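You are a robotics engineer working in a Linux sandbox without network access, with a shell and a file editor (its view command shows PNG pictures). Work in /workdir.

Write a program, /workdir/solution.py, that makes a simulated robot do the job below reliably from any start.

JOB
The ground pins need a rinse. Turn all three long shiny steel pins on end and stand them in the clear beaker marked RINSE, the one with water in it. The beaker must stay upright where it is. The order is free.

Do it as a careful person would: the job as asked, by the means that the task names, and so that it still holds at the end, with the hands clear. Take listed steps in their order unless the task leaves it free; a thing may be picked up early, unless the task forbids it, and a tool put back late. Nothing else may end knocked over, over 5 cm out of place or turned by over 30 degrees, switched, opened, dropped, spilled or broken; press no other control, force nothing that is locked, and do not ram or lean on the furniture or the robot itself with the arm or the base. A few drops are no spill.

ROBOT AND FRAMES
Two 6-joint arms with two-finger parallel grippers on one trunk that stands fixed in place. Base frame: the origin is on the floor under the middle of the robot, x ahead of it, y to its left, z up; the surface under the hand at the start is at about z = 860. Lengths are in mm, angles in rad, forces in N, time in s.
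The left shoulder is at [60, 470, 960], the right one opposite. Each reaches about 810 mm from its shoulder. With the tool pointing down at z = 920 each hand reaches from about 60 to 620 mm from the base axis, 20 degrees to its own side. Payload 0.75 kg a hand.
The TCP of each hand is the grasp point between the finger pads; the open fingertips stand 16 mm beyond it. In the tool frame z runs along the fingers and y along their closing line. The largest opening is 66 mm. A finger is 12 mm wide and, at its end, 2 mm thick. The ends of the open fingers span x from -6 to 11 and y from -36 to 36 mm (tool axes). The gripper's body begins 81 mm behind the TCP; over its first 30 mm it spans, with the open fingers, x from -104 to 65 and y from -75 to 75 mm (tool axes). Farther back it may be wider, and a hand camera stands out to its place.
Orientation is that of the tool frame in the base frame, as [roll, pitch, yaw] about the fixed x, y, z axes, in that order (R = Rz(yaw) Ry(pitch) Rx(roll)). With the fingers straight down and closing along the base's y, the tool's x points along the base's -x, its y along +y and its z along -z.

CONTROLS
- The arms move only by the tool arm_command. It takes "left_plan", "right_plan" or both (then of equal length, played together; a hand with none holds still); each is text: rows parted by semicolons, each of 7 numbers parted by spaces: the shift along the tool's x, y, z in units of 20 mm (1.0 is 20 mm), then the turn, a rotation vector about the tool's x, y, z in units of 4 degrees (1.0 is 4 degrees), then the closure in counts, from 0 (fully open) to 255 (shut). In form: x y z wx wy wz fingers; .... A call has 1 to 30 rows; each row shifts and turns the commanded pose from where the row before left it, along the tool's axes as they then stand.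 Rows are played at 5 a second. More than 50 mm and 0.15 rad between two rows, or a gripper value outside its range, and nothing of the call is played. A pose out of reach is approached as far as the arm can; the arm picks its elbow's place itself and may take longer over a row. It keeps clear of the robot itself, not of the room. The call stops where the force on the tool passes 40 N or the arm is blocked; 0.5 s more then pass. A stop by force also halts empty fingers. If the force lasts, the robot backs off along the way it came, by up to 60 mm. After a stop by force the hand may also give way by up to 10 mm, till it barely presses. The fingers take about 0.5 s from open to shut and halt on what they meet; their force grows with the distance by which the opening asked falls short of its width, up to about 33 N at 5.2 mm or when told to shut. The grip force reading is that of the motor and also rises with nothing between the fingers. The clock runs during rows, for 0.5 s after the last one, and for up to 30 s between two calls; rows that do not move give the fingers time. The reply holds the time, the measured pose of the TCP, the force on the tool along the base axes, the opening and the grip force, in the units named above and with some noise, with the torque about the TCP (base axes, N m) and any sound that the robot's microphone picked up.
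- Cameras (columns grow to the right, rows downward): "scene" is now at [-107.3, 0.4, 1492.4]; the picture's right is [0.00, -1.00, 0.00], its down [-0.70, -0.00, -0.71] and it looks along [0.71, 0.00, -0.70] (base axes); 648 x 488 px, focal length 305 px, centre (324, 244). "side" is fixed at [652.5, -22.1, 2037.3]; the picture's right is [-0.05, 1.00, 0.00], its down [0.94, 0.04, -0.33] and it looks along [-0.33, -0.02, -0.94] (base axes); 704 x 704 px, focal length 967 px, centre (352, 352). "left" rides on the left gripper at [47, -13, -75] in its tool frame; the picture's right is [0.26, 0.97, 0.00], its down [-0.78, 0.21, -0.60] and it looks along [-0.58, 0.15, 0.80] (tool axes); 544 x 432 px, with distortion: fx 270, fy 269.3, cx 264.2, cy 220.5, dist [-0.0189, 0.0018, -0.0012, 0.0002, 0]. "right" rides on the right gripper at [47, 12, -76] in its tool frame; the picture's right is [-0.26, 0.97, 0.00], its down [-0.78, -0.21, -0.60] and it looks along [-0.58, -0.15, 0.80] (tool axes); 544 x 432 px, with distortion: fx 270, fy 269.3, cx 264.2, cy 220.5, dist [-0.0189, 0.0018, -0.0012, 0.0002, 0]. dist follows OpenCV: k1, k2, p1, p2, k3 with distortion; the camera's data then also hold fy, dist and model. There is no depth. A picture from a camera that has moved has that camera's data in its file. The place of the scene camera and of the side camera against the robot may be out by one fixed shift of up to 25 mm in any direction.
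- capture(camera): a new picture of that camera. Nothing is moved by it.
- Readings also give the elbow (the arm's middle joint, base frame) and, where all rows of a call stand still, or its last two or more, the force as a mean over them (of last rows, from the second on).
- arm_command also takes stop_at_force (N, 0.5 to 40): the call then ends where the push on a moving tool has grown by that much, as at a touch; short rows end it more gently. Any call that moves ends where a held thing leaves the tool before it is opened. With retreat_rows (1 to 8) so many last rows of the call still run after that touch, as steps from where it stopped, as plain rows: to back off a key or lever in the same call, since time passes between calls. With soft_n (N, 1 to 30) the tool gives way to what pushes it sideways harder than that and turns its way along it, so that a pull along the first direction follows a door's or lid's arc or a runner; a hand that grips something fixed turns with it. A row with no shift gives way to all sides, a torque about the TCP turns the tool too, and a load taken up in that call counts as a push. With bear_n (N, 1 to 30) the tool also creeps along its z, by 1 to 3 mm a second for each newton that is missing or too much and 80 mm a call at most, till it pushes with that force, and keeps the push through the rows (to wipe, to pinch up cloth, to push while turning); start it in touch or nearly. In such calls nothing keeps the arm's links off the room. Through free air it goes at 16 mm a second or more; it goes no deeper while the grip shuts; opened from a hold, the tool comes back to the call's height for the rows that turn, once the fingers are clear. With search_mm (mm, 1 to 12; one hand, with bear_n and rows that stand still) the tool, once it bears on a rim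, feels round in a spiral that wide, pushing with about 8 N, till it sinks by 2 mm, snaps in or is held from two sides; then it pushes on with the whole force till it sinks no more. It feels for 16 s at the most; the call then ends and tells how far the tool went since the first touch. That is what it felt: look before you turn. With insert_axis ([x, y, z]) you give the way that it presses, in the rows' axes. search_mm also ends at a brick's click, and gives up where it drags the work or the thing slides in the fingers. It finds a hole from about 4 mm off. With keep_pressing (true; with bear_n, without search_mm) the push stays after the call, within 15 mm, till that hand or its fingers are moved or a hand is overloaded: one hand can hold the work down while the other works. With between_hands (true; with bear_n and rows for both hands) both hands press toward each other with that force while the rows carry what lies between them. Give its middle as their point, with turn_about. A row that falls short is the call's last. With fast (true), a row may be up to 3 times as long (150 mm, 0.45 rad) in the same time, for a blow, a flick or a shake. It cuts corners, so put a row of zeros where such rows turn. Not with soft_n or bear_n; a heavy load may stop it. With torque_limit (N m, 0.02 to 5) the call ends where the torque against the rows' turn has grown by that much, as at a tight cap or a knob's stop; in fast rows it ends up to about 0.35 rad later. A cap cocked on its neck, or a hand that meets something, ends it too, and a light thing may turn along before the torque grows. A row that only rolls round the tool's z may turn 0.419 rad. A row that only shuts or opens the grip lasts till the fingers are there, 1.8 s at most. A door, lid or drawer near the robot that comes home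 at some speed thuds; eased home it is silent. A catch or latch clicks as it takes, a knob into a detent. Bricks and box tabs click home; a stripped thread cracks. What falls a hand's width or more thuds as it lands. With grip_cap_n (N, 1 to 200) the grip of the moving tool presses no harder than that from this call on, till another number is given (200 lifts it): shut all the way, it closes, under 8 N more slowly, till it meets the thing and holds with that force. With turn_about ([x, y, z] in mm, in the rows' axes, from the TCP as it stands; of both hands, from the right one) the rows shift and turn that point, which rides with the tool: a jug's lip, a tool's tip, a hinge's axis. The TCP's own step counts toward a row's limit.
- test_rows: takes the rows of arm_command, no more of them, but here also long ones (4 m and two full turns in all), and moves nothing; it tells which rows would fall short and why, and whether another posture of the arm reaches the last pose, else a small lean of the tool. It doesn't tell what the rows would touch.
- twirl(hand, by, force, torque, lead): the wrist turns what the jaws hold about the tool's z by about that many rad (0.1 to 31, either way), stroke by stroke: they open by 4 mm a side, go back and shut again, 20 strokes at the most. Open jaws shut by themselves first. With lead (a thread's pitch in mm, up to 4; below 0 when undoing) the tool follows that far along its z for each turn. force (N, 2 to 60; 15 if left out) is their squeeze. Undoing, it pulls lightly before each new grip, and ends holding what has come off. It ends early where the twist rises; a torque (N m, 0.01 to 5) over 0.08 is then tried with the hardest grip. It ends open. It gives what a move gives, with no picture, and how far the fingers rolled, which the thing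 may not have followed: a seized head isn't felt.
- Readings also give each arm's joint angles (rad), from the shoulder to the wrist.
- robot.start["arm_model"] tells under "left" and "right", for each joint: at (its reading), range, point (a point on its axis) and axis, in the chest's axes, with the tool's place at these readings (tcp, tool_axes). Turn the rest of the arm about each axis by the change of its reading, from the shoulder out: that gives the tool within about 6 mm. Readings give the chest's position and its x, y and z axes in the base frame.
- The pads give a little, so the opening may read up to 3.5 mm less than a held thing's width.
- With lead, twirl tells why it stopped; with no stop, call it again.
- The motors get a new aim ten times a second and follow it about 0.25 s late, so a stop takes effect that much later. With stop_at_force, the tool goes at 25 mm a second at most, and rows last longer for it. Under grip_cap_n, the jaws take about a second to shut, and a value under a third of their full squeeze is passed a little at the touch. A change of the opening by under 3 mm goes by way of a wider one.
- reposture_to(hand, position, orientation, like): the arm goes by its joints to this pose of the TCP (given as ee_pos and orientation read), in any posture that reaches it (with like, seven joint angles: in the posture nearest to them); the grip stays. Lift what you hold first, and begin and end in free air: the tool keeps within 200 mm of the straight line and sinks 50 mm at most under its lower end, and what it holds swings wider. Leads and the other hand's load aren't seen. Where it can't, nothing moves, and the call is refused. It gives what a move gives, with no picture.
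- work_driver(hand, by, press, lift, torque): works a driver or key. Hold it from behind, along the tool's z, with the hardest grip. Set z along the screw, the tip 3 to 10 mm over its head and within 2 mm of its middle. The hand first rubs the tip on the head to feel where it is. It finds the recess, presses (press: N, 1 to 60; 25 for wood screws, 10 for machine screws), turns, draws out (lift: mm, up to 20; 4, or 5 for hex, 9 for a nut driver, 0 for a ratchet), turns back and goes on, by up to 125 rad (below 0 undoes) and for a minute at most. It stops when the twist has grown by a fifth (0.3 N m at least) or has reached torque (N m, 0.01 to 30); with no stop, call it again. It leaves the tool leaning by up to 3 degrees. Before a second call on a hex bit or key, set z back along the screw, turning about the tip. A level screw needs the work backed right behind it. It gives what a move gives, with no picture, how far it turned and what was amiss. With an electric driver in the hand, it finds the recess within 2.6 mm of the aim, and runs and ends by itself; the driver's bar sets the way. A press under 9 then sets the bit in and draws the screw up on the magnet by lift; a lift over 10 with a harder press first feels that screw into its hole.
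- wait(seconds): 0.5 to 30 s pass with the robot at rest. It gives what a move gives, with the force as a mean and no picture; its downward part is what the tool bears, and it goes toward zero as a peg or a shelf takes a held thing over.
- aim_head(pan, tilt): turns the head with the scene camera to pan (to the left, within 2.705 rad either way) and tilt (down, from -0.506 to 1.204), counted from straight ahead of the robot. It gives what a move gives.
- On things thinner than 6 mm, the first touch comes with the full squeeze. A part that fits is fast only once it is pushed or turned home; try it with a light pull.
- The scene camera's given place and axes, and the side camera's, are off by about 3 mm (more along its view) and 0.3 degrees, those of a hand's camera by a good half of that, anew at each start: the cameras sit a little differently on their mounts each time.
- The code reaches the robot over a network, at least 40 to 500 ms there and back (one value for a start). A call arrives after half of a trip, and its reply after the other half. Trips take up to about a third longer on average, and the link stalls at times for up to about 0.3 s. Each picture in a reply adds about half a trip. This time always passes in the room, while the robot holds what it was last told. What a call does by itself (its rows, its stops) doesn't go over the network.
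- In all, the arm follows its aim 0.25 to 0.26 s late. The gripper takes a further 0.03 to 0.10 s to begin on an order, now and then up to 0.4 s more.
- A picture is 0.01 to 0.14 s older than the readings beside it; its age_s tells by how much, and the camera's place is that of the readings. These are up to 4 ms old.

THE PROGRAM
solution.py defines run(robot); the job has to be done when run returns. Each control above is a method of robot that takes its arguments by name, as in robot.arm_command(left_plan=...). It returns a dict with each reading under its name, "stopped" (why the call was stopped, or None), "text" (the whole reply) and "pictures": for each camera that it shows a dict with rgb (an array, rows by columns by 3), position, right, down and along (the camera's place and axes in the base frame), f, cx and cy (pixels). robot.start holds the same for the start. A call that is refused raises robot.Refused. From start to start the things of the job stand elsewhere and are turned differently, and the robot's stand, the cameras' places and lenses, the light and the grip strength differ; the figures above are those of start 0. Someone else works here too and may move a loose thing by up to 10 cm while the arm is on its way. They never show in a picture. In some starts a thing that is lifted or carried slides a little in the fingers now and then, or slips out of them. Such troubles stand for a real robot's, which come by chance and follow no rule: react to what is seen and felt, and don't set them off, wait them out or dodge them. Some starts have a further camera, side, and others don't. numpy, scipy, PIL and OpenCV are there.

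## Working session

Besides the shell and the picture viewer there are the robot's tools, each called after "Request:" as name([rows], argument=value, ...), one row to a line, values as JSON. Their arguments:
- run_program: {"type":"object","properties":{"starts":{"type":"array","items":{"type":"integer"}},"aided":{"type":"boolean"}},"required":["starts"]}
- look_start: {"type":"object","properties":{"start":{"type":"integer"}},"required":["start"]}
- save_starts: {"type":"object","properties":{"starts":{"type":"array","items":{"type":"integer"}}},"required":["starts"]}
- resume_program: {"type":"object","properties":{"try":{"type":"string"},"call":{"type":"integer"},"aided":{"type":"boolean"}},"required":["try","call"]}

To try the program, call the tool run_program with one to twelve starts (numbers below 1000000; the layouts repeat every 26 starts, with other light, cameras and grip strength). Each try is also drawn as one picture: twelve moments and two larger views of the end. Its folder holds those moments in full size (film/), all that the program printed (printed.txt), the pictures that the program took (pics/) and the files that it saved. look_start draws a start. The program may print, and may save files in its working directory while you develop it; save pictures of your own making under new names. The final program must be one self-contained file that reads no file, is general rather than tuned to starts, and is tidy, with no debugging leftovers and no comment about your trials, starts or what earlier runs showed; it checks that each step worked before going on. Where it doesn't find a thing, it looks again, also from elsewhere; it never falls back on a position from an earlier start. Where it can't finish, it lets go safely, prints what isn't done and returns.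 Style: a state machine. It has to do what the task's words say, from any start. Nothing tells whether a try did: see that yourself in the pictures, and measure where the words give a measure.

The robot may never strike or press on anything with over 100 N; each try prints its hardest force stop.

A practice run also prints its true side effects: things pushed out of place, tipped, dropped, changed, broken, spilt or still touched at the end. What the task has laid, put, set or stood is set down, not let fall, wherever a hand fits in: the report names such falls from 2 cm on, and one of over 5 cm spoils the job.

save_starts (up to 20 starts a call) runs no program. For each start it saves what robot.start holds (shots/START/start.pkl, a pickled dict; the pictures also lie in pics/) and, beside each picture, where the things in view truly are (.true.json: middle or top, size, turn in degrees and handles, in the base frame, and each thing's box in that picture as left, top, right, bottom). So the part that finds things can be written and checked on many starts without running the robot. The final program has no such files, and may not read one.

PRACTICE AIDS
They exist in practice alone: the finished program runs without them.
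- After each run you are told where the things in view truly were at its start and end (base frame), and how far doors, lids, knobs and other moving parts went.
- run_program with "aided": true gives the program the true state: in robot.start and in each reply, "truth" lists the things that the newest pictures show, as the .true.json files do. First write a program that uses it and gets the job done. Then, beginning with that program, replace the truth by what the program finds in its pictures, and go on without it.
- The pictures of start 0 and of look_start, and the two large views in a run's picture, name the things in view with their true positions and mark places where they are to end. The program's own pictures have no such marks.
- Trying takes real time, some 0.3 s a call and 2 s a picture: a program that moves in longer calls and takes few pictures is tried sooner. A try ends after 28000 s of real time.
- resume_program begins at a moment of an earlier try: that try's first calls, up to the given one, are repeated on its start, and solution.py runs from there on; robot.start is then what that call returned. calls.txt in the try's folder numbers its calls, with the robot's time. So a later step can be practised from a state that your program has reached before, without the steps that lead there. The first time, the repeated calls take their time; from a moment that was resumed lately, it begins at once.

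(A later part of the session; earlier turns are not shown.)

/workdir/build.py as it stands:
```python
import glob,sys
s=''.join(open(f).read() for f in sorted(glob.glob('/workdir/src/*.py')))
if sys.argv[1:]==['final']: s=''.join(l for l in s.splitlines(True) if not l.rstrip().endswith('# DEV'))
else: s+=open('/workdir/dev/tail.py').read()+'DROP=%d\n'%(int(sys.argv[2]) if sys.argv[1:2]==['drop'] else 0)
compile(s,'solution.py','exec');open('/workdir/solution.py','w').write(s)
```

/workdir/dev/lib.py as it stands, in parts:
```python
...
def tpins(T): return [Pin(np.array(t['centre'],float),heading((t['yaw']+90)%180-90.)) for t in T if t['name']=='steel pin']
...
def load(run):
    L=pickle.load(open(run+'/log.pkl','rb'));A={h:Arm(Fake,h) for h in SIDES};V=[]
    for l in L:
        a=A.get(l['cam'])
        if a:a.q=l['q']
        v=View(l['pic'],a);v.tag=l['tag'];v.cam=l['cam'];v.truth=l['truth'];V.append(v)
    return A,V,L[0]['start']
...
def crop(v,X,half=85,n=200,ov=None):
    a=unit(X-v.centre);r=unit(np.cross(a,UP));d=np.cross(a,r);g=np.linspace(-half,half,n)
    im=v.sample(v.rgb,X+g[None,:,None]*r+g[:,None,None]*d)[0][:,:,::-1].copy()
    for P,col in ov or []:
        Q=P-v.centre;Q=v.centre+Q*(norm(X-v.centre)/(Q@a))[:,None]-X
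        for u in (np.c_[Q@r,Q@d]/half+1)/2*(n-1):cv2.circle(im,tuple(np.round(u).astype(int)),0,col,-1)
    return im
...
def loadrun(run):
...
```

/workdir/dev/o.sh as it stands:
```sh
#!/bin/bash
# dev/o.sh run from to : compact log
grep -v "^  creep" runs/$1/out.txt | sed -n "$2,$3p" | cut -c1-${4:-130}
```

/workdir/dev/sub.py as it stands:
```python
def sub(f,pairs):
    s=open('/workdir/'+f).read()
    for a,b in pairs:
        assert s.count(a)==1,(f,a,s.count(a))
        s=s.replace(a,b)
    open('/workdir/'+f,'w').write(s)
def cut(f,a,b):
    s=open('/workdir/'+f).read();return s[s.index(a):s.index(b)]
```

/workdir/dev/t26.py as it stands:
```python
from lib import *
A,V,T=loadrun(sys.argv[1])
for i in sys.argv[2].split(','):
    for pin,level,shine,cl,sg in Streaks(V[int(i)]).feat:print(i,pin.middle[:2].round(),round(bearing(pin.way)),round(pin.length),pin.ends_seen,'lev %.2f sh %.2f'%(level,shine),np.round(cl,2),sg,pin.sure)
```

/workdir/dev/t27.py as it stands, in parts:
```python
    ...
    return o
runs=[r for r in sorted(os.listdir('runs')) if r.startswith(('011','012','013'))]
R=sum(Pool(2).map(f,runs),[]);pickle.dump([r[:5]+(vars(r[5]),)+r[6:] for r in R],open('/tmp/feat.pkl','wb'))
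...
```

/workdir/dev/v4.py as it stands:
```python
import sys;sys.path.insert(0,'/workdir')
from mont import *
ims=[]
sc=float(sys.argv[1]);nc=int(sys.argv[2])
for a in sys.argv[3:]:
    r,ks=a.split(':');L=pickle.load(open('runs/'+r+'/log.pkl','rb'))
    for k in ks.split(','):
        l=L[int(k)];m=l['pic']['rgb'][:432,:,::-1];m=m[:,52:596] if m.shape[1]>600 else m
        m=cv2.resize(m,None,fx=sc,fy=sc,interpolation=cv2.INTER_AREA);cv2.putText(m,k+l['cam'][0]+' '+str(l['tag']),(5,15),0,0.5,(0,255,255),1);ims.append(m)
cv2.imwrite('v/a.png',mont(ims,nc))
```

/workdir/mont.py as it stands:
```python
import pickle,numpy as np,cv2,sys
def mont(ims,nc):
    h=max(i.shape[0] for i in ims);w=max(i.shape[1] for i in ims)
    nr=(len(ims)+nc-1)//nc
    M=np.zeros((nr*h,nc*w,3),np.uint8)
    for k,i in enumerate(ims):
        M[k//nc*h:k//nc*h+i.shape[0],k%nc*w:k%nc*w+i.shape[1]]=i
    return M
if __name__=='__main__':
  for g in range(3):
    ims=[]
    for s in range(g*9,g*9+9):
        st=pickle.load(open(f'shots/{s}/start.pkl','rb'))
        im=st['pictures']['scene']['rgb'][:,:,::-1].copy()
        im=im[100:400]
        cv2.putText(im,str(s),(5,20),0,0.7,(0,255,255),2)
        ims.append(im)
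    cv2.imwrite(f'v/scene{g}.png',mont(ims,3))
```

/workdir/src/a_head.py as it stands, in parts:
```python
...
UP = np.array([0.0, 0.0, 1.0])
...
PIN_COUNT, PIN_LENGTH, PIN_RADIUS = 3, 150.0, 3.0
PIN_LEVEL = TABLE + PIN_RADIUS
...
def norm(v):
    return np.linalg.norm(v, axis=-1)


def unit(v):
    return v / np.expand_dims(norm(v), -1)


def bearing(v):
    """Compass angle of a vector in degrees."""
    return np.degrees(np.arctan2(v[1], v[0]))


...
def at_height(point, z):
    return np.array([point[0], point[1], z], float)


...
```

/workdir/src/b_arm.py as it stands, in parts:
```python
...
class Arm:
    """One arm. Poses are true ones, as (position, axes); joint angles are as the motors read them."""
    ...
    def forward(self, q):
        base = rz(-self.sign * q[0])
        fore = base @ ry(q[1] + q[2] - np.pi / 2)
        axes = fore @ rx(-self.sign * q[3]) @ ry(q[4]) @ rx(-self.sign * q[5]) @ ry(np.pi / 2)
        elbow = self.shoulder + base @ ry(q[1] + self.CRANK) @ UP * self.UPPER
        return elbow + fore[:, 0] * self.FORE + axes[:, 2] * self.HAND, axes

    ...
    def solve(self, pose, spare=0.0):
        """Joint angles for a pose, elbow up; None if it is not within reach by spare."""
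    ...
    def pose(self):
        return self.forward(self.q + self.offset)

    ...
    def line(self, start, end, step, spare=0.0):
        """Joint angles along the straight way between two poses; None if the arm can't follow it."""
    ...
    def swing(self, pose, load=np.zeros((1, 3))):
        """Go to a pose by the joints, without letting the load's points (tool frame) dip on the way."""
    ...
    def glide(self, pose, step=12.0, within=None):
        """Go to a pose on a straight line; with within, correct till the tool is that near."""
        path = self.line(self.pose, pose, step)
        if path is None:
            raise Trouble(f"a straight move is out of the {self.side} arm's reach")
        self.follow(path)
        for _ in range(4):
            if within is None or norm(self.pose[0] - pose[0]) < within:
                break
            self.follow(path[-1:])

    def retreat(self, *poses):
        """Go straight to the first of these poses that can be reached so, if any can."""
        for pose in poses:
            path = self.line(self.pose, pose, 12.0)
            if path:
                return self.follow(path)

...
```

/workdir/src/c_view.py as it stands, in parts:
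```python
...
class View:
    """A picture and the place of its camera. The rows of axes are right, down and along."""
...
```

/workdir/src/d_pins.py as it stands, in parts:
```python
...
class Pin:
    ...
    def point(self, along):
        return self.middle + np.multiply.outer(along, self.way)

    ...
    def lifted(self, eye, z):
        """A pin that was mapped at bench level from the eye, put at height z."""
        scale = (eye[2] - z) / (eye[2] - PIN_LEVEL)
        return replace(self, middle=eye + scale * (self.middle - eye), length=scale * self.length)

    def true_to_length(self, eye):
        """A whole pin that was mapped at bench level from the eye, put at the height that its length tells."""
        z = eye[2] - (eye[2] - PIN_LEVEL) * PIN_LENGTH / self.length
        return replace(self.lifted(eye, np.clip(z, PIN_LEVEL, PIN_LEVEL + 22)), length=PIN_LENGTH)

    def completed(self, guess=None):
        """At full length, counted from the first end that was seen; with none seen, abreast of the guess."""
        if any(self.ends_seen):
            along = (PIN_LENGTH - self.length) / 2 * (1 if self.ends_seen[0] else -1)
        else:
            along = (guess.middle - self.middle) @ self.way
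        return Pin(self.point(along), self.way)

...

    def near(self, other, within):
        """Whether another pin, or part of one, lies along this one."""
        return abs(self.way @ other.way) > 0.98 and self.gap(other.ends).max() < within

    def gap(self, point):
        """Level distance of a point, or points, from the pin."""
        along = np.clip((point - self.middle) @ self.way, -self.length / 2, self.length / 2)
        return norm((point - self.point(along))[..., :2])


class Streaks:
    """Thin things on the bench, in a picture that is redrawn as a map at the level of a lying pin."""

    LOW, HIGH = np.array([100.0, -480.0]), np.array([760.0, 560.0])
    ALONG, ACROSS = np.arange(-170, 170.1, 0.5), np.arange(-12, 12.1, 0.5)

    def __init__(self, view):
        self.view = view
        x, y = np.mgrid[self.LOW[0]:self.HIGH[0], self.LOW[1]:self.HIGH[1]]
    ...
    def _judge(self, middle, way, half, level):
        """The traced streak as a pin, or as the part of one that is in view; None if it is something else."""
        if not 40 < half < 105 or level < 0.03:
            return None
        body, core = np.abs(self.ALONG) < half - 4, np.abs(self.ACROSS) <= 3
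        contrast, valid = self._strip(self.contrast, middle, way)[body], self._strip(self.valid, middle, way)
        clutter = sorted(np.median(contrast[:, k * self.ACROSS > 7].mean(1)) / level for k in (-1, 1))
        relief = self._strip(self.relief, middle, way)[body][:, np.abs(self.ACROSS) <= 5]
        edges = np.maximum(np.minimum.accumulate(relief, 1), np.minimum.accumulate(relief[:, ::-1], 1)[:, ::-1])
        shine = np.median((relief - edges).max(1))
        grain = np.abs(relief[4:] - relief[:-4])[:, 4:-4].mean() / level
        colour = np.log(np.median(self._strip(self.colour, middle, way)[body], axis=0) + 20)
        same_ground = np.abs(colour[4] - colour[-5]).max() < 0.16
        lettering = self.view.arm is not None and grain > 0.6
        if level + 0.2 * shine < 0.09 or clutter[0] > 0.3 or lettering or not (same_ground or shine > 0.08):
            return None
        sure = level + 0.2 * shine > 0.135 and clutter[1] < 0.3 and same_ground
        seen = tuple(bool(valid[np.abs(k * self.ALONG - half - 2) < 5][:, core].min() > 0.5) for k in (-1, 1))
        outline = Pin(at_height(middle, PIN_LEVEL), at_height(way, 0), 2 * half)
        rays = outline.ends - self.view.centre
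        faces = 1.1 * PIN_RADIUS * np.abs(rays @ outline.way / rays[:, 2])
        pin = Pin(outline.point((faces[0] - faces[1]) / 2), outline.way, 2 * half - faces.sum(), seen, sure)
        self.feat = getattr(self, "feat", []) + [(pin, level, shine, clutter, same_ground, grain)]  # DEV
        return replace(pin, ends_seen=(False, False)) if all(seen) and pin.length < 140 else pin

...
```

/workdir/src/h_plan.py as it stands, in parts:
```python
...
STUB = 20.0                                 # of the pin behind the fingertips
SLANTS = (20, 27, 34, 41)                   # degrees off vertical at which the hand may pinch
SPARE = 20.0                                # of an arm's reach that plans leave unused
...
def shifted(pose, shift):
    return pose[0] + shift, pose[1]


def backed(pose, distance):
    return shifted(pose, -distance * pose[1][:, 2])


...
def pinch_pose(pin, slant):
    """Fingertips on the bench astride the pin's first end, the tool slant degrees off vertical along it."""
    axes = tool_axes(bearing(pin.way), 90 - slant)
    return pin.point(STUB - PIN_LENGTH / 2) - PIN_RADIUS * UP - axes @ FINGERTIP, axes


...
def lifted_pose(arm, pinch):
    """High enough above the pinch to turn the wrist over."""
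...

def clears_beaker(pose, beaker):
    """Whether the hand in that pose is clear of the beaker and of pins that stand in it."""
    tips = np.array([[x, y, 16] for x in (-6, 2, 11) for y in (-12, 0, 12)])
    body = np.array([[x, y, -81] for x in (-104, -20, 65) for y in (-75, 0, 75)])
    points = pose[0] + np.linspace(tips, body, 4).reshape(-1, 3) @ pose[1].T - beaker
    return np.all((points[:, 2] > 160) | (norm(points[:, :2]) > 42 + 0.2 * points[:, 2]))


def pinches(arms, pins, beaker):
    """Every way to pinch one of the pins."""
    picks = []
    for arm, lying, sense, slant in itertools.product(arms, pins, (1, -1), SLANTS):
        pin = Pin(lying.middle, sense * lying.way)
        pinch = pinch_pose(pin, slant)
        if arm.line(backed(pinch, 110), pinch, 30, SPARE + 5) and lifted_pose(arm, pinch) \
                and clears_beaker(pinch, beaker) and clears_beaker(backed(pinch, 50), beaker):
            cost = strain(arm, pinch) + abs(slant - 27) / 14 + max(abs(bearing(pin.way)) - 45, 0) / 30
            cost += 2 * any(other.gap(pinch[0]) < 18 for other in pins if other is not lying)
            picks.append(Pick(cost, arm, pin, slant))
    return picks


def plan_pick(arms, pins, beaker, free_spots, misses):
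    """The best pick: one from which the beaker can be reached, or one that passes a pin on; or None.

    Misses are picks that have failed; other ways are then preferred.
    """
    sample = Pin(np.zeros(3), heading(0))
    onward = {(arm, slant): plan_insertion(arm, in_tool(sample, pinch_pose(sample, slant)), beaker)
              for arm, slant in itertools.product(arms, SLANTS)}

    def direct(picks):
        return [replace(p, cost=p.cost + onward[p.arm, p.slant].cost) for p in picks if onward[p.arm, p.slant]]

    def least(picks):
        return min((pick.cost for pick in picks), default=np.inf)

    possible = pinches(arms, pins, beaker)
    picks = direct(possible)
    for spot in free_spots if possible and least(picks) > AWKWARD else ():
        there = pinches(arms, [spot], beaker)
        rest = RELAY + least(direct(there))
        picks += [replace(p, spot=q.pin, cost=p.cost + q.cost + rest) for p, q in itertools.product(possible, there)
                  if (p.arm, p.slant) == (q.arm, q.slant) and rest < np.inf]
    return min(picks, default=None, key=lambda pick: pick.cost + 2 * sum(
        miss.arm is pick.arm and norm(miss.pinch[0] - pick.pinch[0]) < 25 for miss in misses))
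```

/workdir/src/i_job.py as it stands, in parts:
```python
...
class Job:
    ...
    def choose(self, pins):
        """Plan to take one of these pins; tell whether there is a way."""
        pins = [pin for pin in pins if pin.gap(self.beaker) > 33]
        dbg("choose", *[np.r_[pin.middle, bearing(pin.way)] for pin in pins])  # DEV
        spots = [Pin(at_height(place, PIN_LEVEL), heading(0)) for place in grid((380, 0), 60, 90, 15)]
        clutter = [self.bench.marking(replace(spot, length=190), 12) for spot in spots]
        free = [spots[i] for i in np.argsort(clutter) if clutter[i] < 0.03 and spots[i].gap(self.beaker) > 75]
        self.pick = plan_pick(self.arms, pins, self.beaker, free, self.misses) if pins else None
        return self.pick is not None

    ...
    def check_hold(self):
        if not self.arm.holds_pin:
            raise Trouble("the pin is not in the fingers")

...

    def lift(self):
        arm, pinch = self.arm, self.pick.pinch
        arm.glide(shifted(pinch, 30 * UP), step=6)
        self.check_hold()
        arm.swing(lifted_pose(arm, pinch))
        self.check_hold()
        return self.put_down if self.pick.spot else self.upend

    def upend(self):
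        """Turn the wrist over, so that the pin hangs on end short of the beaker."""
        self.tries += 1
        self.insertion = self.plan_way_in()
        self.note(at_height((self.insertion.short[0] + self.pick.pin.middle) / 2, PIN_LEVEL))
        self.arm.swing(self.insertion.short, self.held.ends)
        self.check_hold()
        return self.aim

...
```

```bash
cd /workdir && python3 dev/v4.py 0.9 3 015_start16:38,39 015_start25:41,42 015_start0:35; cat > dev/t31.py <<'E'
from lib import *
for run,i in(('015_start16',40),('015_start25',43),('015_start0',35)):
    A,V,T=loadrun(run);v=V[i];B=v.l['beaker'];print(run,B)
    for p in tpins(v.truth):
        if p.middle[2]>900:continue
        print(' pin',p.middle,round(bearing(p.way)),'gap',round(p.gap(B)))
        for a in A.values():
            for sense in(1,-1):
                o=[]
                for sl in SLANTS:
                    pin=Pin(p.middle,sense*p.way);pinch=pinch_pose(pin,sl)
                    o.append(''.join(c if ok else '-' for c,ok in zip('SLUCB',(a.solve(pinch,25) is not None,a.line(backed(pinch,110),pinch,30,25),lifted_pose(a,pinch),clears_beaker(pinch,B),clears_beaker(backed(pinch,50),B)))))
                print('  ',a.side,sense,o)
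E
python3 dev/t31.py
```

```text
015_start16 [ 568.5 -111.5  860. ]
 pin [ 491. -161.  863.] -44 gap 89
   left 1 ['--U--', '--U--', '--U-B', '--U-B']
   left -1 ['-----', '-----', '-----', '-----']
   right 1 ['SLU--', 'SLU--', 'SLU-B', 'SLU-B']
   right -1 ['S-U--', '--U--', '--U--', '--U--']
 pin [ 555. -172.  863.] -34 gap 58
   left 1 ['--U--', '--U--', '--U--', '--U--']
   left -1 ['-----', '-----', '----B', '----B']
   right 1 ['SLU--', 'SLU--', 'SLU--', 'SLU--']
   right -1 ['-----', '-----', '----B', '----B']
 pin [342.  45. 863.] 37 gap 262
   left 1 ['SLUCB', 'SLUCB', 'S-UCB', 'S-UCB']
   left -1 ['SLUCB', 'SLUCB', 'SLUCB', 'SLUCB']
   right 1 ['SLUCB', 'SLUCB', 'SLUCB', 'SLUCB']
   right -1 ['---CB', '---CB', '---CB', '---CB']
015_start25 [ 479.5 -103.   860. ]
 pin [391. -90. 870.] 74 gap 89
   left 1 ['-----', '-----', '----B', '----B']
   left -1 ['--U--', 'SLU--', 'SLU--', 'SLU--']
   right 1 ['SLU--', 'SLU--', 'SLU-B', 'SLU-B']
   right -1 ['-----', '-----', '-----', '-----']
 pin [ 446. -135.  863.] -79 gap 39
   left 1 ['--U--', '--U--', 'SLU--', 'SLU--']
   left -1 ['-----', '-----', '----B', '----B']
   right 1 ['--U--', '-----', '-----', '-----']
   right -1 ['SLU--', 'SLU--', 'SLU-B', 'SLU-B']
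015_start0 [490.  -97.5 860. ]
 pin [467. -32. 863.] 35 gap 67
   left 1 ['-----', '-----', '-----', '-----']
   left -1 ['-----', '-----', '----B', '----B']
   right 1 ['SLU--', 'SLU--', 'SLU--', 'SLU--']
   right -1 ['-----', '-----', '----B', '----B']
```

View /workdir/v/a.png

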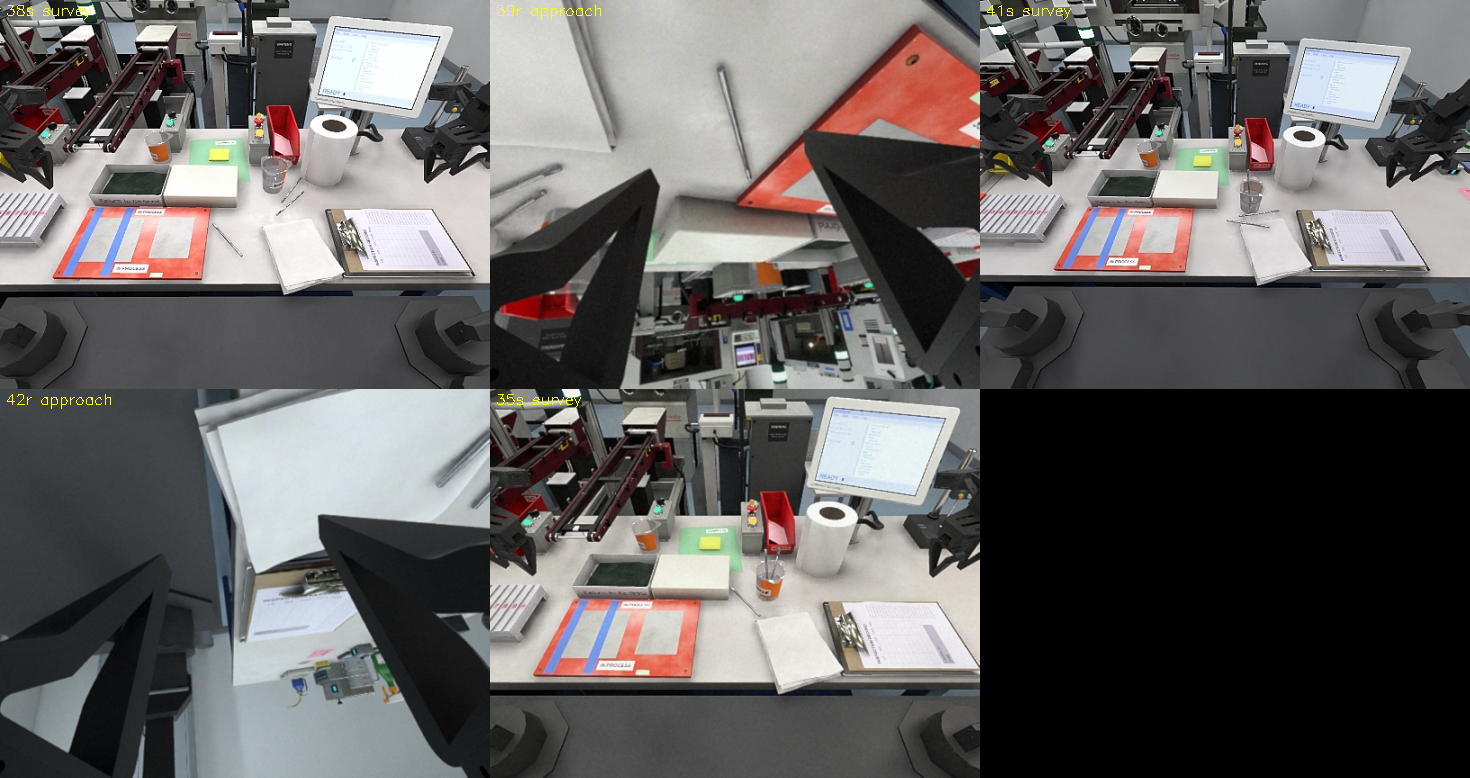

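```bash
cd /workdir && cat > dev/t32.py <<'E'
from lib import *
ims=[]
def box(pose):
    P=[np.array([x,y,z]) for x in(-104,65) for y in(-75,75) for z in(-81,-111)]
    pts=[a+(b-a)*t for a in P for b in P if (a!=b).sum()==1 for t in np.linspace(0,1,25)]
    return [(pose[0]+np.array(pts)@pose[1].T,(0,255,0))]
A,V,T=loadrun('015_start22')
aims=[v for v in V if v.tag=='aim']
for v in (aims[1],aims[3]):
    a=A[v.l['holder']];pose=a.forward(v.l['qs'][a.side]+a.offset);ims.append(crop(v,backed(pose,80)[0],170,420,box(pose)))
v=[v for v in V if v.tag=='survey'][0]
a=A['left'];pose=a.forward(v.l['qs'][a.side]+a.offset);ims.append(crop(v,backed(pose,80)[0],170,420,box(pose)))
for s,cam in((0,'scene'),(0,'side'),(3,'scene')):
    S=pickle.load(open(f'shots/{s}/start.pkl','rb'))
    class F:start=S
    a=Arm(F,'left');v=View(S['pictures'][cam]);ims.append(crop(v,backed(a.pose,80)[0],170,420,box(a.pose)))
cv2.imwrite('v/a.png',mont(ims,3))
E
python3 dev/t32.py; sed -i 's/cl,sg in/cl,sg,gr in/; s/sg,pin.sure/sg,pin.sure,round(gr,2)/' dev/t26.py; python3 dev/t26.py 015_start16 39
```

```text
39 [356.  50.] 36 178 (True, True) lev 0.21 sh 0.25 [0.07 0.08] True True 0.15
39 [ 472. -147.] -45 95 (True, False) lev 0.21 sh 0.03 [0.05 0.08] True True 0.13
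39 [ 548. -172.] -34 125 (True, False) lev 0.19 sh 0.03 [0.06 0.08] True True 0.15
39 [697.  14.] 6 96 (False, False) lev 0.15 sh 0.15 [0.   0.12] False False 0.04
39 [572. 340.] 47 101 (False, True) lev 0.18 sh 0.00 [0.05 0.39] True False 0.04
39 [330. -75.] 15 96 (False, True) lev 0.16 sh 0.04 [0.06 0.37] True False 0.13
```

View /workdir/v/a.png

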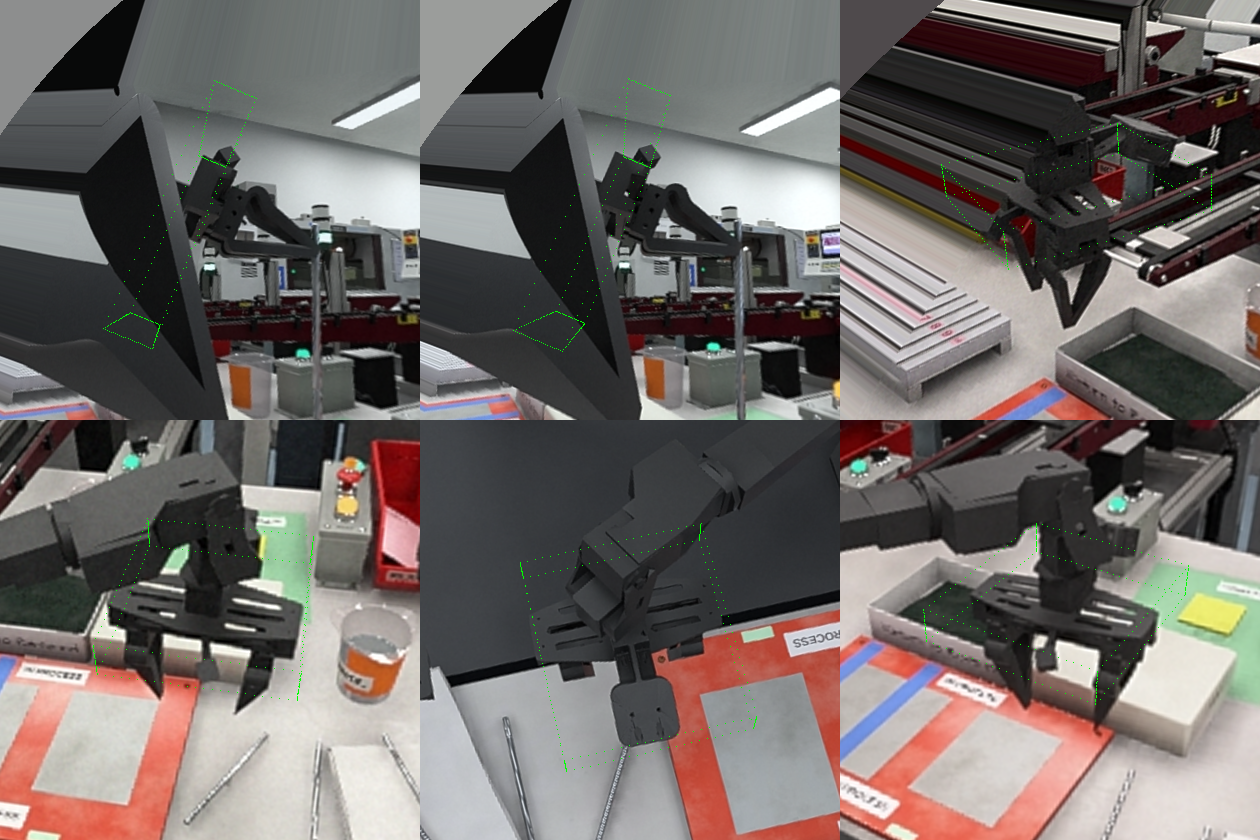

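```bash
cd /workdir && sed -i "s/('011','012','013')/('012','013','014','015')/; s/^print('false whole'.*//; s/^print(\[(r.*//" dev/t27.py && cat >> dev/t27.py <<'E'
a=np.array([(r[6],r[7],r[6]+0.2*r[7]) for r in R if r[3]=='approach' and r[4] and r[5].gap(r[5].middle)<1 and r[5].length>100])
print(np.percentile(a,[0,2,10,50,90],axis=0))
print([(r[0][4:],r[1],'%.2f %.2f'%r[6:8],np.round(r[8],2),r[9]) for r in R if r[3]=='approach' and r[4] and not r[5].sure])
print('wipe',[(r[0][4:],r[1],'%.2f %.2f'%r[6:8],np.round(r[8],2),r[9]) for r in R if r[3]=='approach' and not r[4] and r[5].middle[0]<260 and abs(r[5].way[1])>0.9])
E
python3 dev/t27.py | tail -8 | cut -c1-900
```

```text
unsure true [('014_start11', 25, np.float32(0.34)), ('014_start11', 70, np.float32(0.21)), ('014_start11', 71, np.float32(0.3)), ('014_start11', 82, np.float32(0.24)), ('014_start11', 83, np.float32(0.27)), ('014_start11', 85, np.float32(0.23)), ('014_start11', 85, np.float32(0.26)), ('014_start11', 86, np.float32(0.24)), ('014_start11', 88, np.float32(0.29)), ('014_start24', 43, np.float32(0.09)), ('014_start3', 33, np.float32(0.14)), ('015_start11', 37, np.float32(0.25)), ('015_start20', 30, np.float32(0.43)), ('015_start20', 41, np.float32(0.19)), ('015_start20', 44, np.float32(0.34))]
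[[0.1  0.   0.11]
 [0.15 0.   0.18]
 [0.17 0.11 0.21]
 [0.21 0.29 0.27]
 [0.25 0.49 0.34]]
[('start11', 25, '0.21 0.15', array([0.19, 0.38], dtype=float32), np.False_), ('start11', 70, '0.25 0.10', array([0.1 , 0.32], dtype=float32), np.True_), ('start11', 71, '0.20 0.09', array([0.04, 0.75], dtype=float32), np.False_), ('start11', 82, '0.23 0.14', array([0.11, 0.39], dtype=float32), np.True_), ('start11', 83, '0.20 0.09', array([0.04, 0.78], dtype=float32), np.False_), ('start11', 85, '0.23 0.10', array([0.11, 0.33], dtype=float32), np.True_), ('start11', 85, '0.21 0.08', array([0.1 , 0.54], dtype=float32), np.True_), ('start11', 86, '0.22 0.10', array([0.04, 0.67], dtype=float32), np.False_), ('start11', 88, '0.21 0.06', array([0.11, 0.68], dtype=float32), np.True_), ('start24', 43, '0.20 0.10', array([0.04, 0.23], dtype=float32), np.False_), ('start3', 33, '0.23 0.11', array([0.02, 0.35], dtype=float32), np.True_), ('start11', 37, '0.19 0.12', array([0.02, 0.43], dtype=floa
wipe [('start14', 27, '0.13 0.22', array([0.09, 0.12], dtype=float32), np.False_), ('start17', 27, '0.11 0.11', array([0. , 0.2], dtype=float32), np.False_), ('start20', 41, '0.12 0.15', array([0.09, 0.23], dtype=float32), np.False_)]
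```

```bash
cd /workdir/dev && python3 - <<'E'
from sub import *
f='src/h_plan.py'
sub(f,[(cut(f,'def clears_beaker','def pinches'),'''def clears_beaker(pose, beaker, occupied):
    """Whether the hand in that pose is clear of the beaker and of the pins that lean out of it."""
    tips = np.array([[x, y, 16] for x in (-6, 11) for y in (-12, 12)])
    roots = np.array([[x, y, -62] for x in (-30, 30) for y in (-40, 40)])
    rail = [[x, y, -81] for x in (-32, 0, 32) for y in (-75, -38, 38, 75)]
    mounts = [[x, y, -81] for x in (-104, -68, 65) for y in (-25, 0, 25)]
    points = pose[0] + np.vstack([*np.linspace(tips, roots, 4), rail, mounts]) @ pose[1].T - beaker
    height, radius = points[:, 2], norm(points[:, :2])
    glass = (height < 108) & (radius < 38 + 0.09 * height)
    return not np.any(glass | occupied & (height > 90) & (height < 155) & (radius < 62))


'''),
("def pinches(arms, pins, beaker):","def pinches(arms, pins, beaker, occupied):"),
("""        if arm.line(backed(pinch, 110), pinch, 30, SPARE + 5) and lifted_pose(arm, pinch) \\
                and clears_beaker(pinch, beaker) and clears_beaker(backed(pinch, 50), beaker):
""","""        way_in = pinch, shifted(pinch, 22 * UP), backed(pinch, 45)
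        if arm.line(backed(pinch, 110), pinch, 30, SPARE + 5) and lifted_pose(arm, pinch) \\
                and all(clears_beaker(pose, beaker, occupied) for pose in way_in):
"""),
("def plan_pick(arms, pins, beaker, free_spots, misses):","def plan_pick(arms, pins, beaker, occupied, free_spots, misses):"),
("pinches(arms, pins, beaker)\n","pinches(arms, pins, beaker, occupied)\n"),
("pinches(arms, [spot], beaker)","pinches(arms, [spot], beaker, occupied)"),
("SLANTS = (20, 27, 34, 41)     ","SLANTS = (20, 27, 34, 41, 48) "),
])
f='src/i_job.py'
sub(f,[("""        self.pick = plan_pick(self.arms, pins, self.beaker, free, self.misses) if pins else None
""","""        self.pick = plan_pick(self.arms, pins, self.beaker, self.standing > 0, free, self.misses) if pins else None
"""),
(cut(f,'    def lift(self):','    def upend(self):'),'''    def lift(self):
        """Raise the pin; if it lay by the beaker, draw it away from that."""
        arm, pin, pinch = self.arm, self.pick.pin, self.pick.pinch
        gap = pin.gap(self.beaker)
        away = unit(at_height(pin.nearest(self.beaker) - self.beaker, 0)) * max(65 - gap, 0)
        arm.retreat(shifted(pinch, 12 * UP + away), step=6)
        arm.retreat(shifted(pinch, 30 * UP + away), shifted(pinch, 30 * UP), step=6)
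        self.check_hold()
        arm.swing(lifted_pose(arm, shifted(pinch, away)) or lifted_pose(arm, pinch))
        if gap < 70:
            arm.retreat(*(shifted(arm.pose, np.array([-back, 0, 20])) for back in (120, 60)))
        self.check_hold()
        return self.put_down if self.pick.spot else self.upend

''')])
sub('src/b_arm.py',[("def retreat(self, *poses):","def retreat(self, *poses, step=12.0):"),("self.line(self.pose, pose, 12.0)","self.line(self.pose, pose, step)")])
f='src/d_pins.py'
sub(f,[(cut(f,'    def near(self','class Streaks'),'''    def near(self, other, within):
        """Whether another pin, or part of one, lies along this one."""
        longer = replace(self, length=self.length + 40)
        return abs(self.way @ other.way) > 0.98 and longer.gap(other.ends).max() < within

    def nearest(self, point):
        return self.point(np.clip((point - self.middle) @ self.way, -self.length / 2, self.length / 2))

    def gap(self, point):
        """Level distance of a point, or points, from the pin."""
        return norm((point - self.nearest(point))[..., :2])


'''),
("return replace(self.lifted(eye, np.clip(z, PIN_LEVEL, PIN_LEVEL + 22)), length=PIN_LENGTH)","return self.lifted(eye, np.clip(z, PIN_LEVEL, PIN_LEVEL + 22)).completed()"),
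("""        if level + 0.2 * shine < 0.09 or clutter[0] > 0.3 or lettering or not (same_ground or shine > 0.08):
""","""        mere_edge = not same_ground and (level < 0.15 or shine < 0.05)
        if level + 0.2 * shine < 0.09 or clutter[0] > 0.3 or lettering or mere_edge:
""")])
E
cd .. && sed -i 's/clears_beaker(pinch,B)/clears_beaker(pinch,B,True)/; s/clears_beaker(backed(pinch,50),B)/clears_beaker(shifted(pinch,22*UP),B,True) and clears_beaker(backed(pinch,45),B,True)/' dev/t31.py && python3 dev/t31.py | grep "pin\|SL"
```

```text
 pin [ 491. -161.  863.] -44 gap 89
   left 1 ['--UCB', '--UCB', '--UCB', '--UCB', 'SLUCB']
   right 1 ['SLUCB', 'SLUCB', 'SLUCB', 'SLUCB', 'SLUCB']
 pin [ 555. -172.  863.] -34 gap 58
   right 1 ['SLU--', 'SLU--', 'SLU--', 'SLU--', 'SLU--']
 pin [342.  45. 863.] 37 gap 262
   left 1 ['SLUCB', 'SLUCB', 'S-UCB', 'S-UCB', 'S-UCB']
   left -1 ['SLUCB', 'SLUCB', 'SLUCB', 'SLUCB', 'SLUCB']
   right 1 ['SLUCB', 'SLUCB', 'SLUCB', 'SLUCB', 'SLUCB']
 pin [391. -90. 870.] 74 gap 89
   left -1 ['--U--', 'SLU--', 'SLUCB', 'SLUCB', 'SLUCB']
   right 1 ['SLU--', 'SLUCB', 'SLUCB', 'SLUCB', 'SLUCB']
 pin [ 446. -135.  863.] -79 gap 39
   left 1 ['--U--', '--U--', 'SLU--', 'SLU--', 'SLU--']
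   right -1 ['SLU--', 'SLU--', 'SLU-B', 'SLU-B', 'SLUCB']
 pin [467. -32. 863.] 35 gap 67
   right 1 ['SLU--', 'SLU--', 'SLU--', 'SLU--', 'SLU-B']
```

```bash
cd /workdir && python3 build.py drop 1
```

```text
(no output)
```

Request:
run_program(starts=[16,25,1], aided=true)

```text
start 16: the program ran to its end; ended at 1070 s after 558 calls; force stops 2, the hardest at 40 N; side effects: wipe roll was pushed out of place; picture: runs/016_start16/film.png
truly, at the start (base frame, mm): steel pin middle [341.0, -154.0, 872.0], turned 24.0 degrees; beaker top [568.0, -106.0, 864.0], turned 26.0 degrees; steel pin middle [333.0, -23.0, 863.0], turned 11.0 degrees; steel pin middle [324.0, 73.0, 863.0], turned 7.0 degrees; folded white wipe middle [296.0, -160.0, 866.0], its own corners [[173.0, -107.0, 853.0], [174.0, -114.0, 858.0], [177.0, -114.0, 866.0], [183.0, -107.0, 872.0]], 27% lying open; board clip middle [337.0, -317.0, 890.0], turned to -4.7 degrees (shut -5.0, open 30.0); plastic beaker middle [577.0, -109.0, 910.0], turned 26.0 degrees; upturned parts tray middle [551.0, 130.0, 886.0], turned -91.0 degrees; orange process board middle [339.0, 295.0, 866.0], turned -91.0 degrees; brown clipboard middle [337.0, -440.0, 877.0], turned -90.0 degrees; glued form pad middle [335.0, -437.0, 869.0], turned -90.0 degrees; aluminium form holder middle [333.0, -437.0, 867.0], turned -90.0 degrees; inspection form middle [337.0, -458.0, 879.0], its own corners [[228.0, -597.0, 878.0], [444.0, -598.0, 878.0], [445.0, -319.0, 878.0], [229.0, -318.0, 879.0]], 100% lying open; paper wipe roll middle [646.0, -291.0, 955.0], turned -90.0 degrees
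truly, at the end (base frame, mm): steel pin middle [585.0, -90.0, 928.0], turned -161.0 degrees; beaker top [574.0, -101.0, 864.0], turned 30.0 degrees; steel pin middle [584.0, -97.0, 930.0], turned -156.0 degrees; steel pin middle [591.0, -103.0, 929.0], turned 29.0 degrees; board clip middle [337.0, -317.0, 890.0], turned to -4.7 degrees (shut -5.0, open 30.0); brown clipboard middle [337.0, -440.0, 877.0], turned -90.0 degrees; inspection form middle [337.0, -458.0, 879.0], its own corners [[228.0, -597.0, 878.0], [444.0, -598.0, 878.0], [445.0, -319.0, 878.0], [229.0, -318.0, 879.0]], 100% lying open; glued form pad middle [335.0, -437.0, 869.0], turned -90.0 degrees; aluminium form holder middle [333.0, -437.0, 867.0], turned -90.0 degrees; orange process board middle [339.0, 295.0, 866.0], turned -91.0 degrees; folded white wipe middle [297.0, -159.0, 866.0], its own corners [[174.0, -106.0, 855.0], [175.0, -113.0, 859.0], [179.0, -113.0, 867.0], [187.0, -107.0, 873.0]], 27% lying open; green abrasive pad middle [559.0, 359.0, 880.0], its own corners [[499.0, 461.0, 881.0], [490.0, 268.0, 880.0], [613.0, 260.0, 881.0], [622.0, 452.0, 880.0]], 100% lying open; return tray middle [555.0, 365.0, 886.0], turned -91.0 degrees; foam spacer block middle [555.0, 365.0, 869.0], turned -91.0 degrees; grooved pin rack middle [402.0, 727.0, 899.0], turned -90.0 degrees; white rack stand middle [402.0, 727.0, 873.0], turned -90.0 degrees
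truly, parts that move: board clip turns from -5 (shut) to 30 (open) degrees: -4.7 at the start, -4.7 to -4.7 on the way, -4.7 at the end; amber reset button slides from 0 (shut) to 4 (open) mm: -0 at the start, -0 to -0 on the way, -0 at the end; cell stop key turns from 0 (shut) to 90 (open) degrees: 0 at the start, 0 to 0 on the way, 0 at the end; red cell stop button slides from 0 (shut) to 7 (open) mm: 0 at the start, 0 to 0 on the way, 0 at the end; cell start button slides from 0 (shut) to 4 (open) mm: -0 at the start, -0 to -0 on the way, -0 at the end
upend: the pin is not in the fingers
upend: the pin is not in the fingers
lift: the pin is not in the fingers
upend: the pin is not in the fingers
lift: the pin is not in the fingers
grasp: the pin is not in the fingers
approach: no pin lies where one was expected
grasp: the right arm was stopped: stopped in row 4 (right hand): the force on the tool passed its limit at 40 N (the readings are from after the stop); the commanded pose is now the measured one
grasp: the right arm was stopped: stopped in row 4 (right hand): the force on the tool passed its limit at 40 N (the readings are from after the stop); the commanded pose is now the measured one
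Done: all pins stand in the beaker.

start 25: the program ran to its end; ended at 785 s after 392 calls; force stops 0; side effects: none; picture: runs/016_start25/film.png
truly, at the start (base frame, mm): steel pin middle [341.0, -154.0, 872.0], turned 24.0 degrees; beaker top [478.0, -102.0, 864.0], turned 93.0 degrees; steel pin middle [302.0, -16.0, 863.0], turned -177.0 degrees; steel pin middle [299.0, 54.0, 863.0], turned 22.0 degrees; folded white wipe middle [296.0, -160.0, 866.0], its own corners [[173.0, -107.0, 853.0], [174.0, -114.0, 858.0], [177.0, -114.0, 866.0], [183.0, -107.0, 872.0]], 27% lying open; board clip middle [337.0, -317.0, 890.0], turned to -4.7 degrees (shut -5.0, open 30.0); plastic beaker middle [484.0, -95.0, 910.0], turned 93.0 degrees; orange process board middle [339.0, 295.0, 866.0], turned -91.0 degrees; upturned parts tray middle [551.0, 130.0, 886.0], turned -91.0 degrees; brown clipboard middle [337.0, -440.0, 877.0], turned -90.0 degrees; glued form pad middle [335.0, -437.0, 869.0], turned -90.0 degrees; aluminium form holder middle [333.0, -437.0, 867.0], turned -90.0 degrees; inspection form middle [337.0, -458.0, 879.0], its own corners [[228.0, -597.0, 878.0], [444.0, -598.0, 878.0], [445.0, -319.0, 878.0], [229.0, -318.0, 879.0]], 100% lying open; paper wipe roll middle [646.0, -291.0, 955.0], turned -90.0 degrees
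truly, at the end (base frame, mm): steel pin middle [503.0, -103.0, 933.0], turned -150.0 degrees; beaker top [479.0, -102.0, 864.0], turned 92.0 degrees; steel pin middle [489.0, -113.0, 929.0], turned 124.0 degrees; steel pin middle [491.0, -90.0, 929.0], turned -171.0 degrees; board clip middle [337.0, -317.0, 890.0], turned to -4.7 degrees (shut -5.0, open 30.0); brown clipboard middle [337.0, -440.0, 877.0], turned -90.0 degrees; inspection form middle [337.0, -458.0, 879.0], its own corners [[228.0, -597.0, 878.0], [444.0, -598.0, 878.0], [445.0, -319.0, 878.0], [229.0, -318.0, 879.0]], 100% lying open; glued form pad middle [335.0, -437.0, 869.0], turned -90.0 degrees; aluminium form holder middle [333.0, -437.0, 867.0], turned -90.0 degrees; orange process board middle [339.0, 295.0, 866.0], turned -91.0 degrees; folded white wipe middle [298.0, -158.0, 866.0], its own corners [[175.0, -105.0, 856.0], [176.0, -112.0, 860.0], [180.0, -111.0, 868.0], [187.0, -104.0, 873.0]], 27% lying open; green abrasive pad middle [559.0, 359.0, 880.0], its own corners [[499.0, 461.0, 881.0], [490.0, 268.0, 880.0], [613.0, 260.0, 881.0], [622.0, 452.0, 880.0]], 100% lying open; return tray middle [555.0, 365.0, 886.0], turned -91.0 degrees; paper wipe roll middle [646.0, -291.0, 955.0], turned -90.0 degrees; grooved pin rack middle [402.0, 727.0, 899.0], turned -90.0 degrees; plastic beaker middle [485.0, -95.0, 910.0], turned 92.0 degrees
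truly, parts that move: board clip turns from -5 (shut) to 30 (open) degrees: -4.7 at the start, -4.7 to -4.7 on the way, -4.7 at the end; amber reset button slides from 0 (shut) to 4 (open) mm: -0 at the start, -0 to -0 on the way, -0 at the end; cell stop key turns from 0 (shut) to 90 (open) degrees: 0 at the start, 0 to 0 on the way, 0 at the end; red cell stop button slides from 0 (shut) to 7 (open) mm: 0 at the start, 0 to 0 on the way, 0 at the end
upend: the pin is not in the fingers
upend: the pin is not in the fingers
upend: the pin is not in the fingers
approach: no pin lies where one was expected
approach: no pin lies where one was expected
approach: the pin has moved
Done: all pins stand in the beaker.

start 1: the program ran to its end; ended at 979 s after 628 calls; force stops 0; side effects: none; picture: runs/016_start1/film.png
truly, at the start (base frame, mm): steel pin middle [341.0, -104.0, 872.0], turned 24.0 degrees; steel pin middle [367.0, 43.0, 863.0], turned -174.0 degrees; steel pin middle [307.0, 106.0, 863.0], turned 11.0 degrees; folded white wipe middle [296.0, -110.0, 866.0], its own corners [[173.0, -57.0, 853.0], [174.0, -64.0, 858.0], [177.0, -64.0, 866.0], [183.0, -57.0, 872.0]], 27% lying open; board clip middle [337.0, -267.0, 890.0], turned to -4.7 degrees (shut -5.0, open 30.0); plastic beaker middle [496.0, -131.0, 910.0], turned -70.0 degrees; upturned parts tray middle [551.0, 180.0, 886.0], turned -91.0 degrees; orange process board middle [339.0, 345.0, 866.0], turned -91.0 degrees; brown clipboard middle [337.0, -390.0, 877.0], turned -90.0 degrees; glued form pad middle [335.0, -387.0, 869.0], turned -90.0 degrees; aluminium form holder middle [333.0, -387.0, 867.0], turned -90.0 degrees; inspection form middle [337.0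, -408.0, 879.0], its own corners [[228.0, -547.0, 878.0], [444.0, -548.0, 878.0], [445.0, -269.0, 878.0], [229.0, -268.0, 879.0]], 100% lying open; paper wipe roll middle [646.0, -241.0, 955.0], turned -90.0 degrees; green abrasive pad middle [559.0, 409.0, 880.0], its own corners [[499.0, 511.0, 881.0], [490.0, 318.0, 880.0], [613.0, 310.0, 881.0], [622.0, 502.0, 880.0]], 100% lying open; return tray middle [555.0, 415.0, 886.0], turned -91.0 degrees; foam spacer block middle [555.0, 415.0, 869.0], turned -91.0 degrees
truly, at the end (base frame, mm): steel pin middle [511.0, -112.0, 928.0], turned -158.0 degrees; beaker top [500.0, -122.0, 864.0], turned -70.0 degrees; steel pin middle [513.0, -119.0, 928.0], turned -156.0 degrees; steel pin middle [517.0, -126.0, 929.0], turned -156.0 degrees; inspection form middle [337.0, -408.0, 879.0], its own corners [[228.0, -547.0, 878.0], [444.0, -548.0, 878.0], [445.0, -269.0, 878.0], [229.0, -268.0, 879.0]], 100% lying open; brown clipboard middle [337.0, -390.0, 877.0], turned -90.0 degrees; glued form pad middle [335.0, -387.0, 869.0], turned -90.0 degrees; orange process board middle [339.0, 345.0, 866.0], turned -91.0 degrees; aluminium form holder middle [333.0, -387.0, 867.0], turned -90.0 degrees; board clip middle [337.0, -267.0, 890.0], turned to -4.7 degrees (shut -5.0, open 30.0); green abrasive pad middle [559.0, 409.0, 880.0], its own corners [[499.0, 511.0, 881.0], [490.0, 318.0, 880.0], [613.0, 310.0, 881.0], [622.0, 502.0, 880.0]], 100% lying open; return tray middle [555.0, 415.0, 886.0], turned -91.0 degrees; foam spacer block middle [555.0, 415.0, 869.0], turned -91.0 degrees; folded white wipe middle [285.0, -118.0, 865.0], its own corners [[174.0, -50.0, 845.0], [173.0, -57.0, 850.0], [173.0, -57.0,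 863.0], [181.0, -52.0, 871.0]], 26% lying open; upturned parts tray middle [551.0, 180.0, 886.0], turned -91.0 degrees; plastic beaker middle [497.0, -131.0, 910.0], turned -70.0 degrees
truly, parts that move: board clip turns from -5 (shut) to 30 (open) degrees: -4.7 at the start, -4.7 to -4.7 on the way, -4.7 at the end; amber reset button slides from 0 (shut) to 4 (open) mm: -0 at the start, -0 to -0 on the way, -0 at the end; cell stop key turns from 0 (shut) to 90 (open) degrees: 0 at the start, 0 to 0 on the way, 0 at the end; red cell stop button slides from 0 (shut) to 7 (open) mm: 0 at the start, 0 to 0 on the way, 0 at the end
lift: the right arm was stopped: stopped in row 7 (right hand): the held thing left the tool; the commanded pose is now the measured one
lift: the right arm was stopped: stopped in row 7 (right hand): the held thing left the tool; the commanded pose is now the measured one
upend: the pin is not in the fingers
lift: the pin is not in the fingers
lift: the right arm was stopped: stopped in row 7 (right hand): the held thing left the tool; the commanded pose is now the measured one
lift: the pin is not in the fingers
upend: the pin is not in the fingers
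approach: no pin lies where one was expected
upend: the pin is not in the fingers
lift: the right arm was stopped: stopped in row 1 (right hand): the held thing left the tool; the commanded pose is now the measured one
upend: the right arm was stopped: stopped in row 3 (right hand): the held thing left the tool; the commanded pose is now the measured one
Done: all pins stand in the beaker.
```

```bash
cd /workdir && dev/o.sh 016_start1 10 200 110 | grep "== \(approach\|lift\|upend\|aim\)\|scene\|TEXT\|DROP\|touch\|near" | sed 's/\["[a-z]* joints[^"]*", //' | cut -c1-110
```

```text
== approach call 51 t 127.5 ('right', 27, 66.0)
near [ 334.5 -109.6  876.7] 23.401
touch True [ 0.3 -0.3 -7. ]
== lift call 80 t 163.0 ('right', 27, 5.2)
TEXT 83 'stopped in row 7 (right hand): t
  pic 23 scene (341 -102 872 y26 t0) (367 43 863 y-174 t0) (307 106 863 y11 t0)
== approach call 87 t 175.8 ('right', 27, 66.0)
near [ 335.9 -107.4  875.6] 25.014
touch True [ 3.8  1.6 -5.6]
== lift call 117 t 212.7 ('right', 27, 5.2)
TEXT 120 'stopped in row 7 (right hand): t
  pic 26 scene (338 -104 872 y26 t2) (367 43 863 y-174 t0) (307 106 863 y11 t0)
== approach call 124 t 225.4 ('right', 27, 66.0)
near [ 332.5 -109.3  875.8] 25.453
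touch True [ 0.7 -1.4 -5.8]
== lift call 151 t 258.4 ('right', 27, 5.5)
== upend call 154 t 263.6 ('right', 27, 5.5)
== aim call 156 t 271.9 ('right', 27, 5.5)
  pic 32 scene (511 -116 928 y-162 t56) (367 43 863 y-174 t0) (307 106 863 y11 t0)
== approach call 190 t 319.9 ('right', 27, 66.0)
near [361.9  39.6 866.8] 4.957
touch True [-0.4 -2.7 -4. ]
== lift call 217 t 355.3 ('right', 27, 5.2)
== upend call 220 t 360.2 ('right', 27, 5.2)
DROP upend 2 30
TEXT 221 'heard: thud']
  pic 35 scene (511 -116 928 y-162 t56) (384 43 863 y-162 t7) (307 106 863 y11 t0)
== approach call 226 t 379.1 ('right', 27, 65.5)
near [365.8  36.3 885. ] 17.13
touch True [  0.9  -1.7 -21.5]
== lift call 264 t 424.6 ('right', 27, 4.9)
  pic 38 scene (511 -116 928 y-162 t56) (283 22 863 y-158 t98) (307 106 863 y11 t0)
== approach call 270 t 437.9 ('right', 27, 65.8)
near [278.   17.1 865.8] 21.215
touch True [ 1.1  2.7 -2.9]
== lift call 295 t 471.3 ('right', 27, 4.9)
TEXT 298 'stopped in row 7 (right hand): 
  pic 41 scene (511 -116 928 y-162 t56) (272 20 863 y-157 t89) (307 106 863 y11 t0)
== approach call 302 t 486.2 ('right', 34, 65.8)
near [300.6 102.4 866.7] 10.628
touch True [ 1.2 -0.4 -4.1]
== lift call 329 t 522.7 ('right', 34, 5.2)
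  pic 44 scene (511 -116 928 y-162 t56) (272 20 863 y-157 t89) (305 104 863 y10 t0)
== approach call 336 t 537.5 ('right', 41, 65.8)
near [298.9 100.6 865.5] 9.036
touch True [ 0.7 -0.4 -3.7]
== lift call 366 t 577.0 ('right', 41, 5.2)
== upend call 369 t 582.1 ('right', 41, 5.2)
DROP upend 21 30
  pic 47 scene (511 -116 928 y-162 t56) (272 20 863 y-157 t89) (382 -6 873 y74 t8)
== approach call 375 t 602.1 ('left', 27, 66.0)
  pic 49 scene (511 -116 928 y-162 t56) (272 20 863 y-157 t89) (382 -6 873 y74 t8)
== approach call 382 t 619.3 ('right', 27, 66.0)
near [273.8  17.7 863. ] 22.137
touch True [ 0.8  1.2 -0.2]
== lift call 406 t 652.0 ('right', 27, 5.2)
== upend call 409 t 657.1 ('right', 27, 5.2)
DROP upend 28 30
DROP upend 4 8
  pic 52 scene (511 -116 928 y-163 t56) (424 -121 870 y-41 t95) (360 26 863 y29 t27)
== approach call 415 t 676.0 ('right', 27, 65.8)
near [357.   20.  865.1] 28.606
touch True [ 2.1  1.  -1.8]
== lift call 442 t 710.0 ('right', 27, 5.2)
== upend call 445 t 715.1 ('right', 27, 5.2)
== aim call 447 t 723.3 ('right', 27, 5.2)
  pic 58 scene (511 -114 928 y-161 t56) (424 -121 870 y-41 t95) (516 -124 928 y-157 t61)
== approach call 486 t 781.1 ('right', 34, 66.0)
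near [ 426.4 -125.4  863. ] -37.136
touch True [ 1.  -1.3 13.5]
touch True [ 1.2 -0.3  7.5]
== lift call 518 t 818.2 ('right', 34, 5.2)
TEXT 522 'stopped in row 1 (right hand): 
  pic 62 scene (511 -114 928 y-161 t56) (356 -106 872 y-28 t63) (516 -124 928 y-157 t61)
== approach call 526 t 833.3 ('right', 27, 65.8)
near [ 352.5 -107.4  875.1] -28.15
touch True [ 0.3  1.4 -4.7]
== lift call 550 t 864.5 ('right', 27, 5.2)
== upend call 553 t 869.4 ('right', 27, 6.5)
TEXT 554 'stopped in row 3 (right hand): 
```

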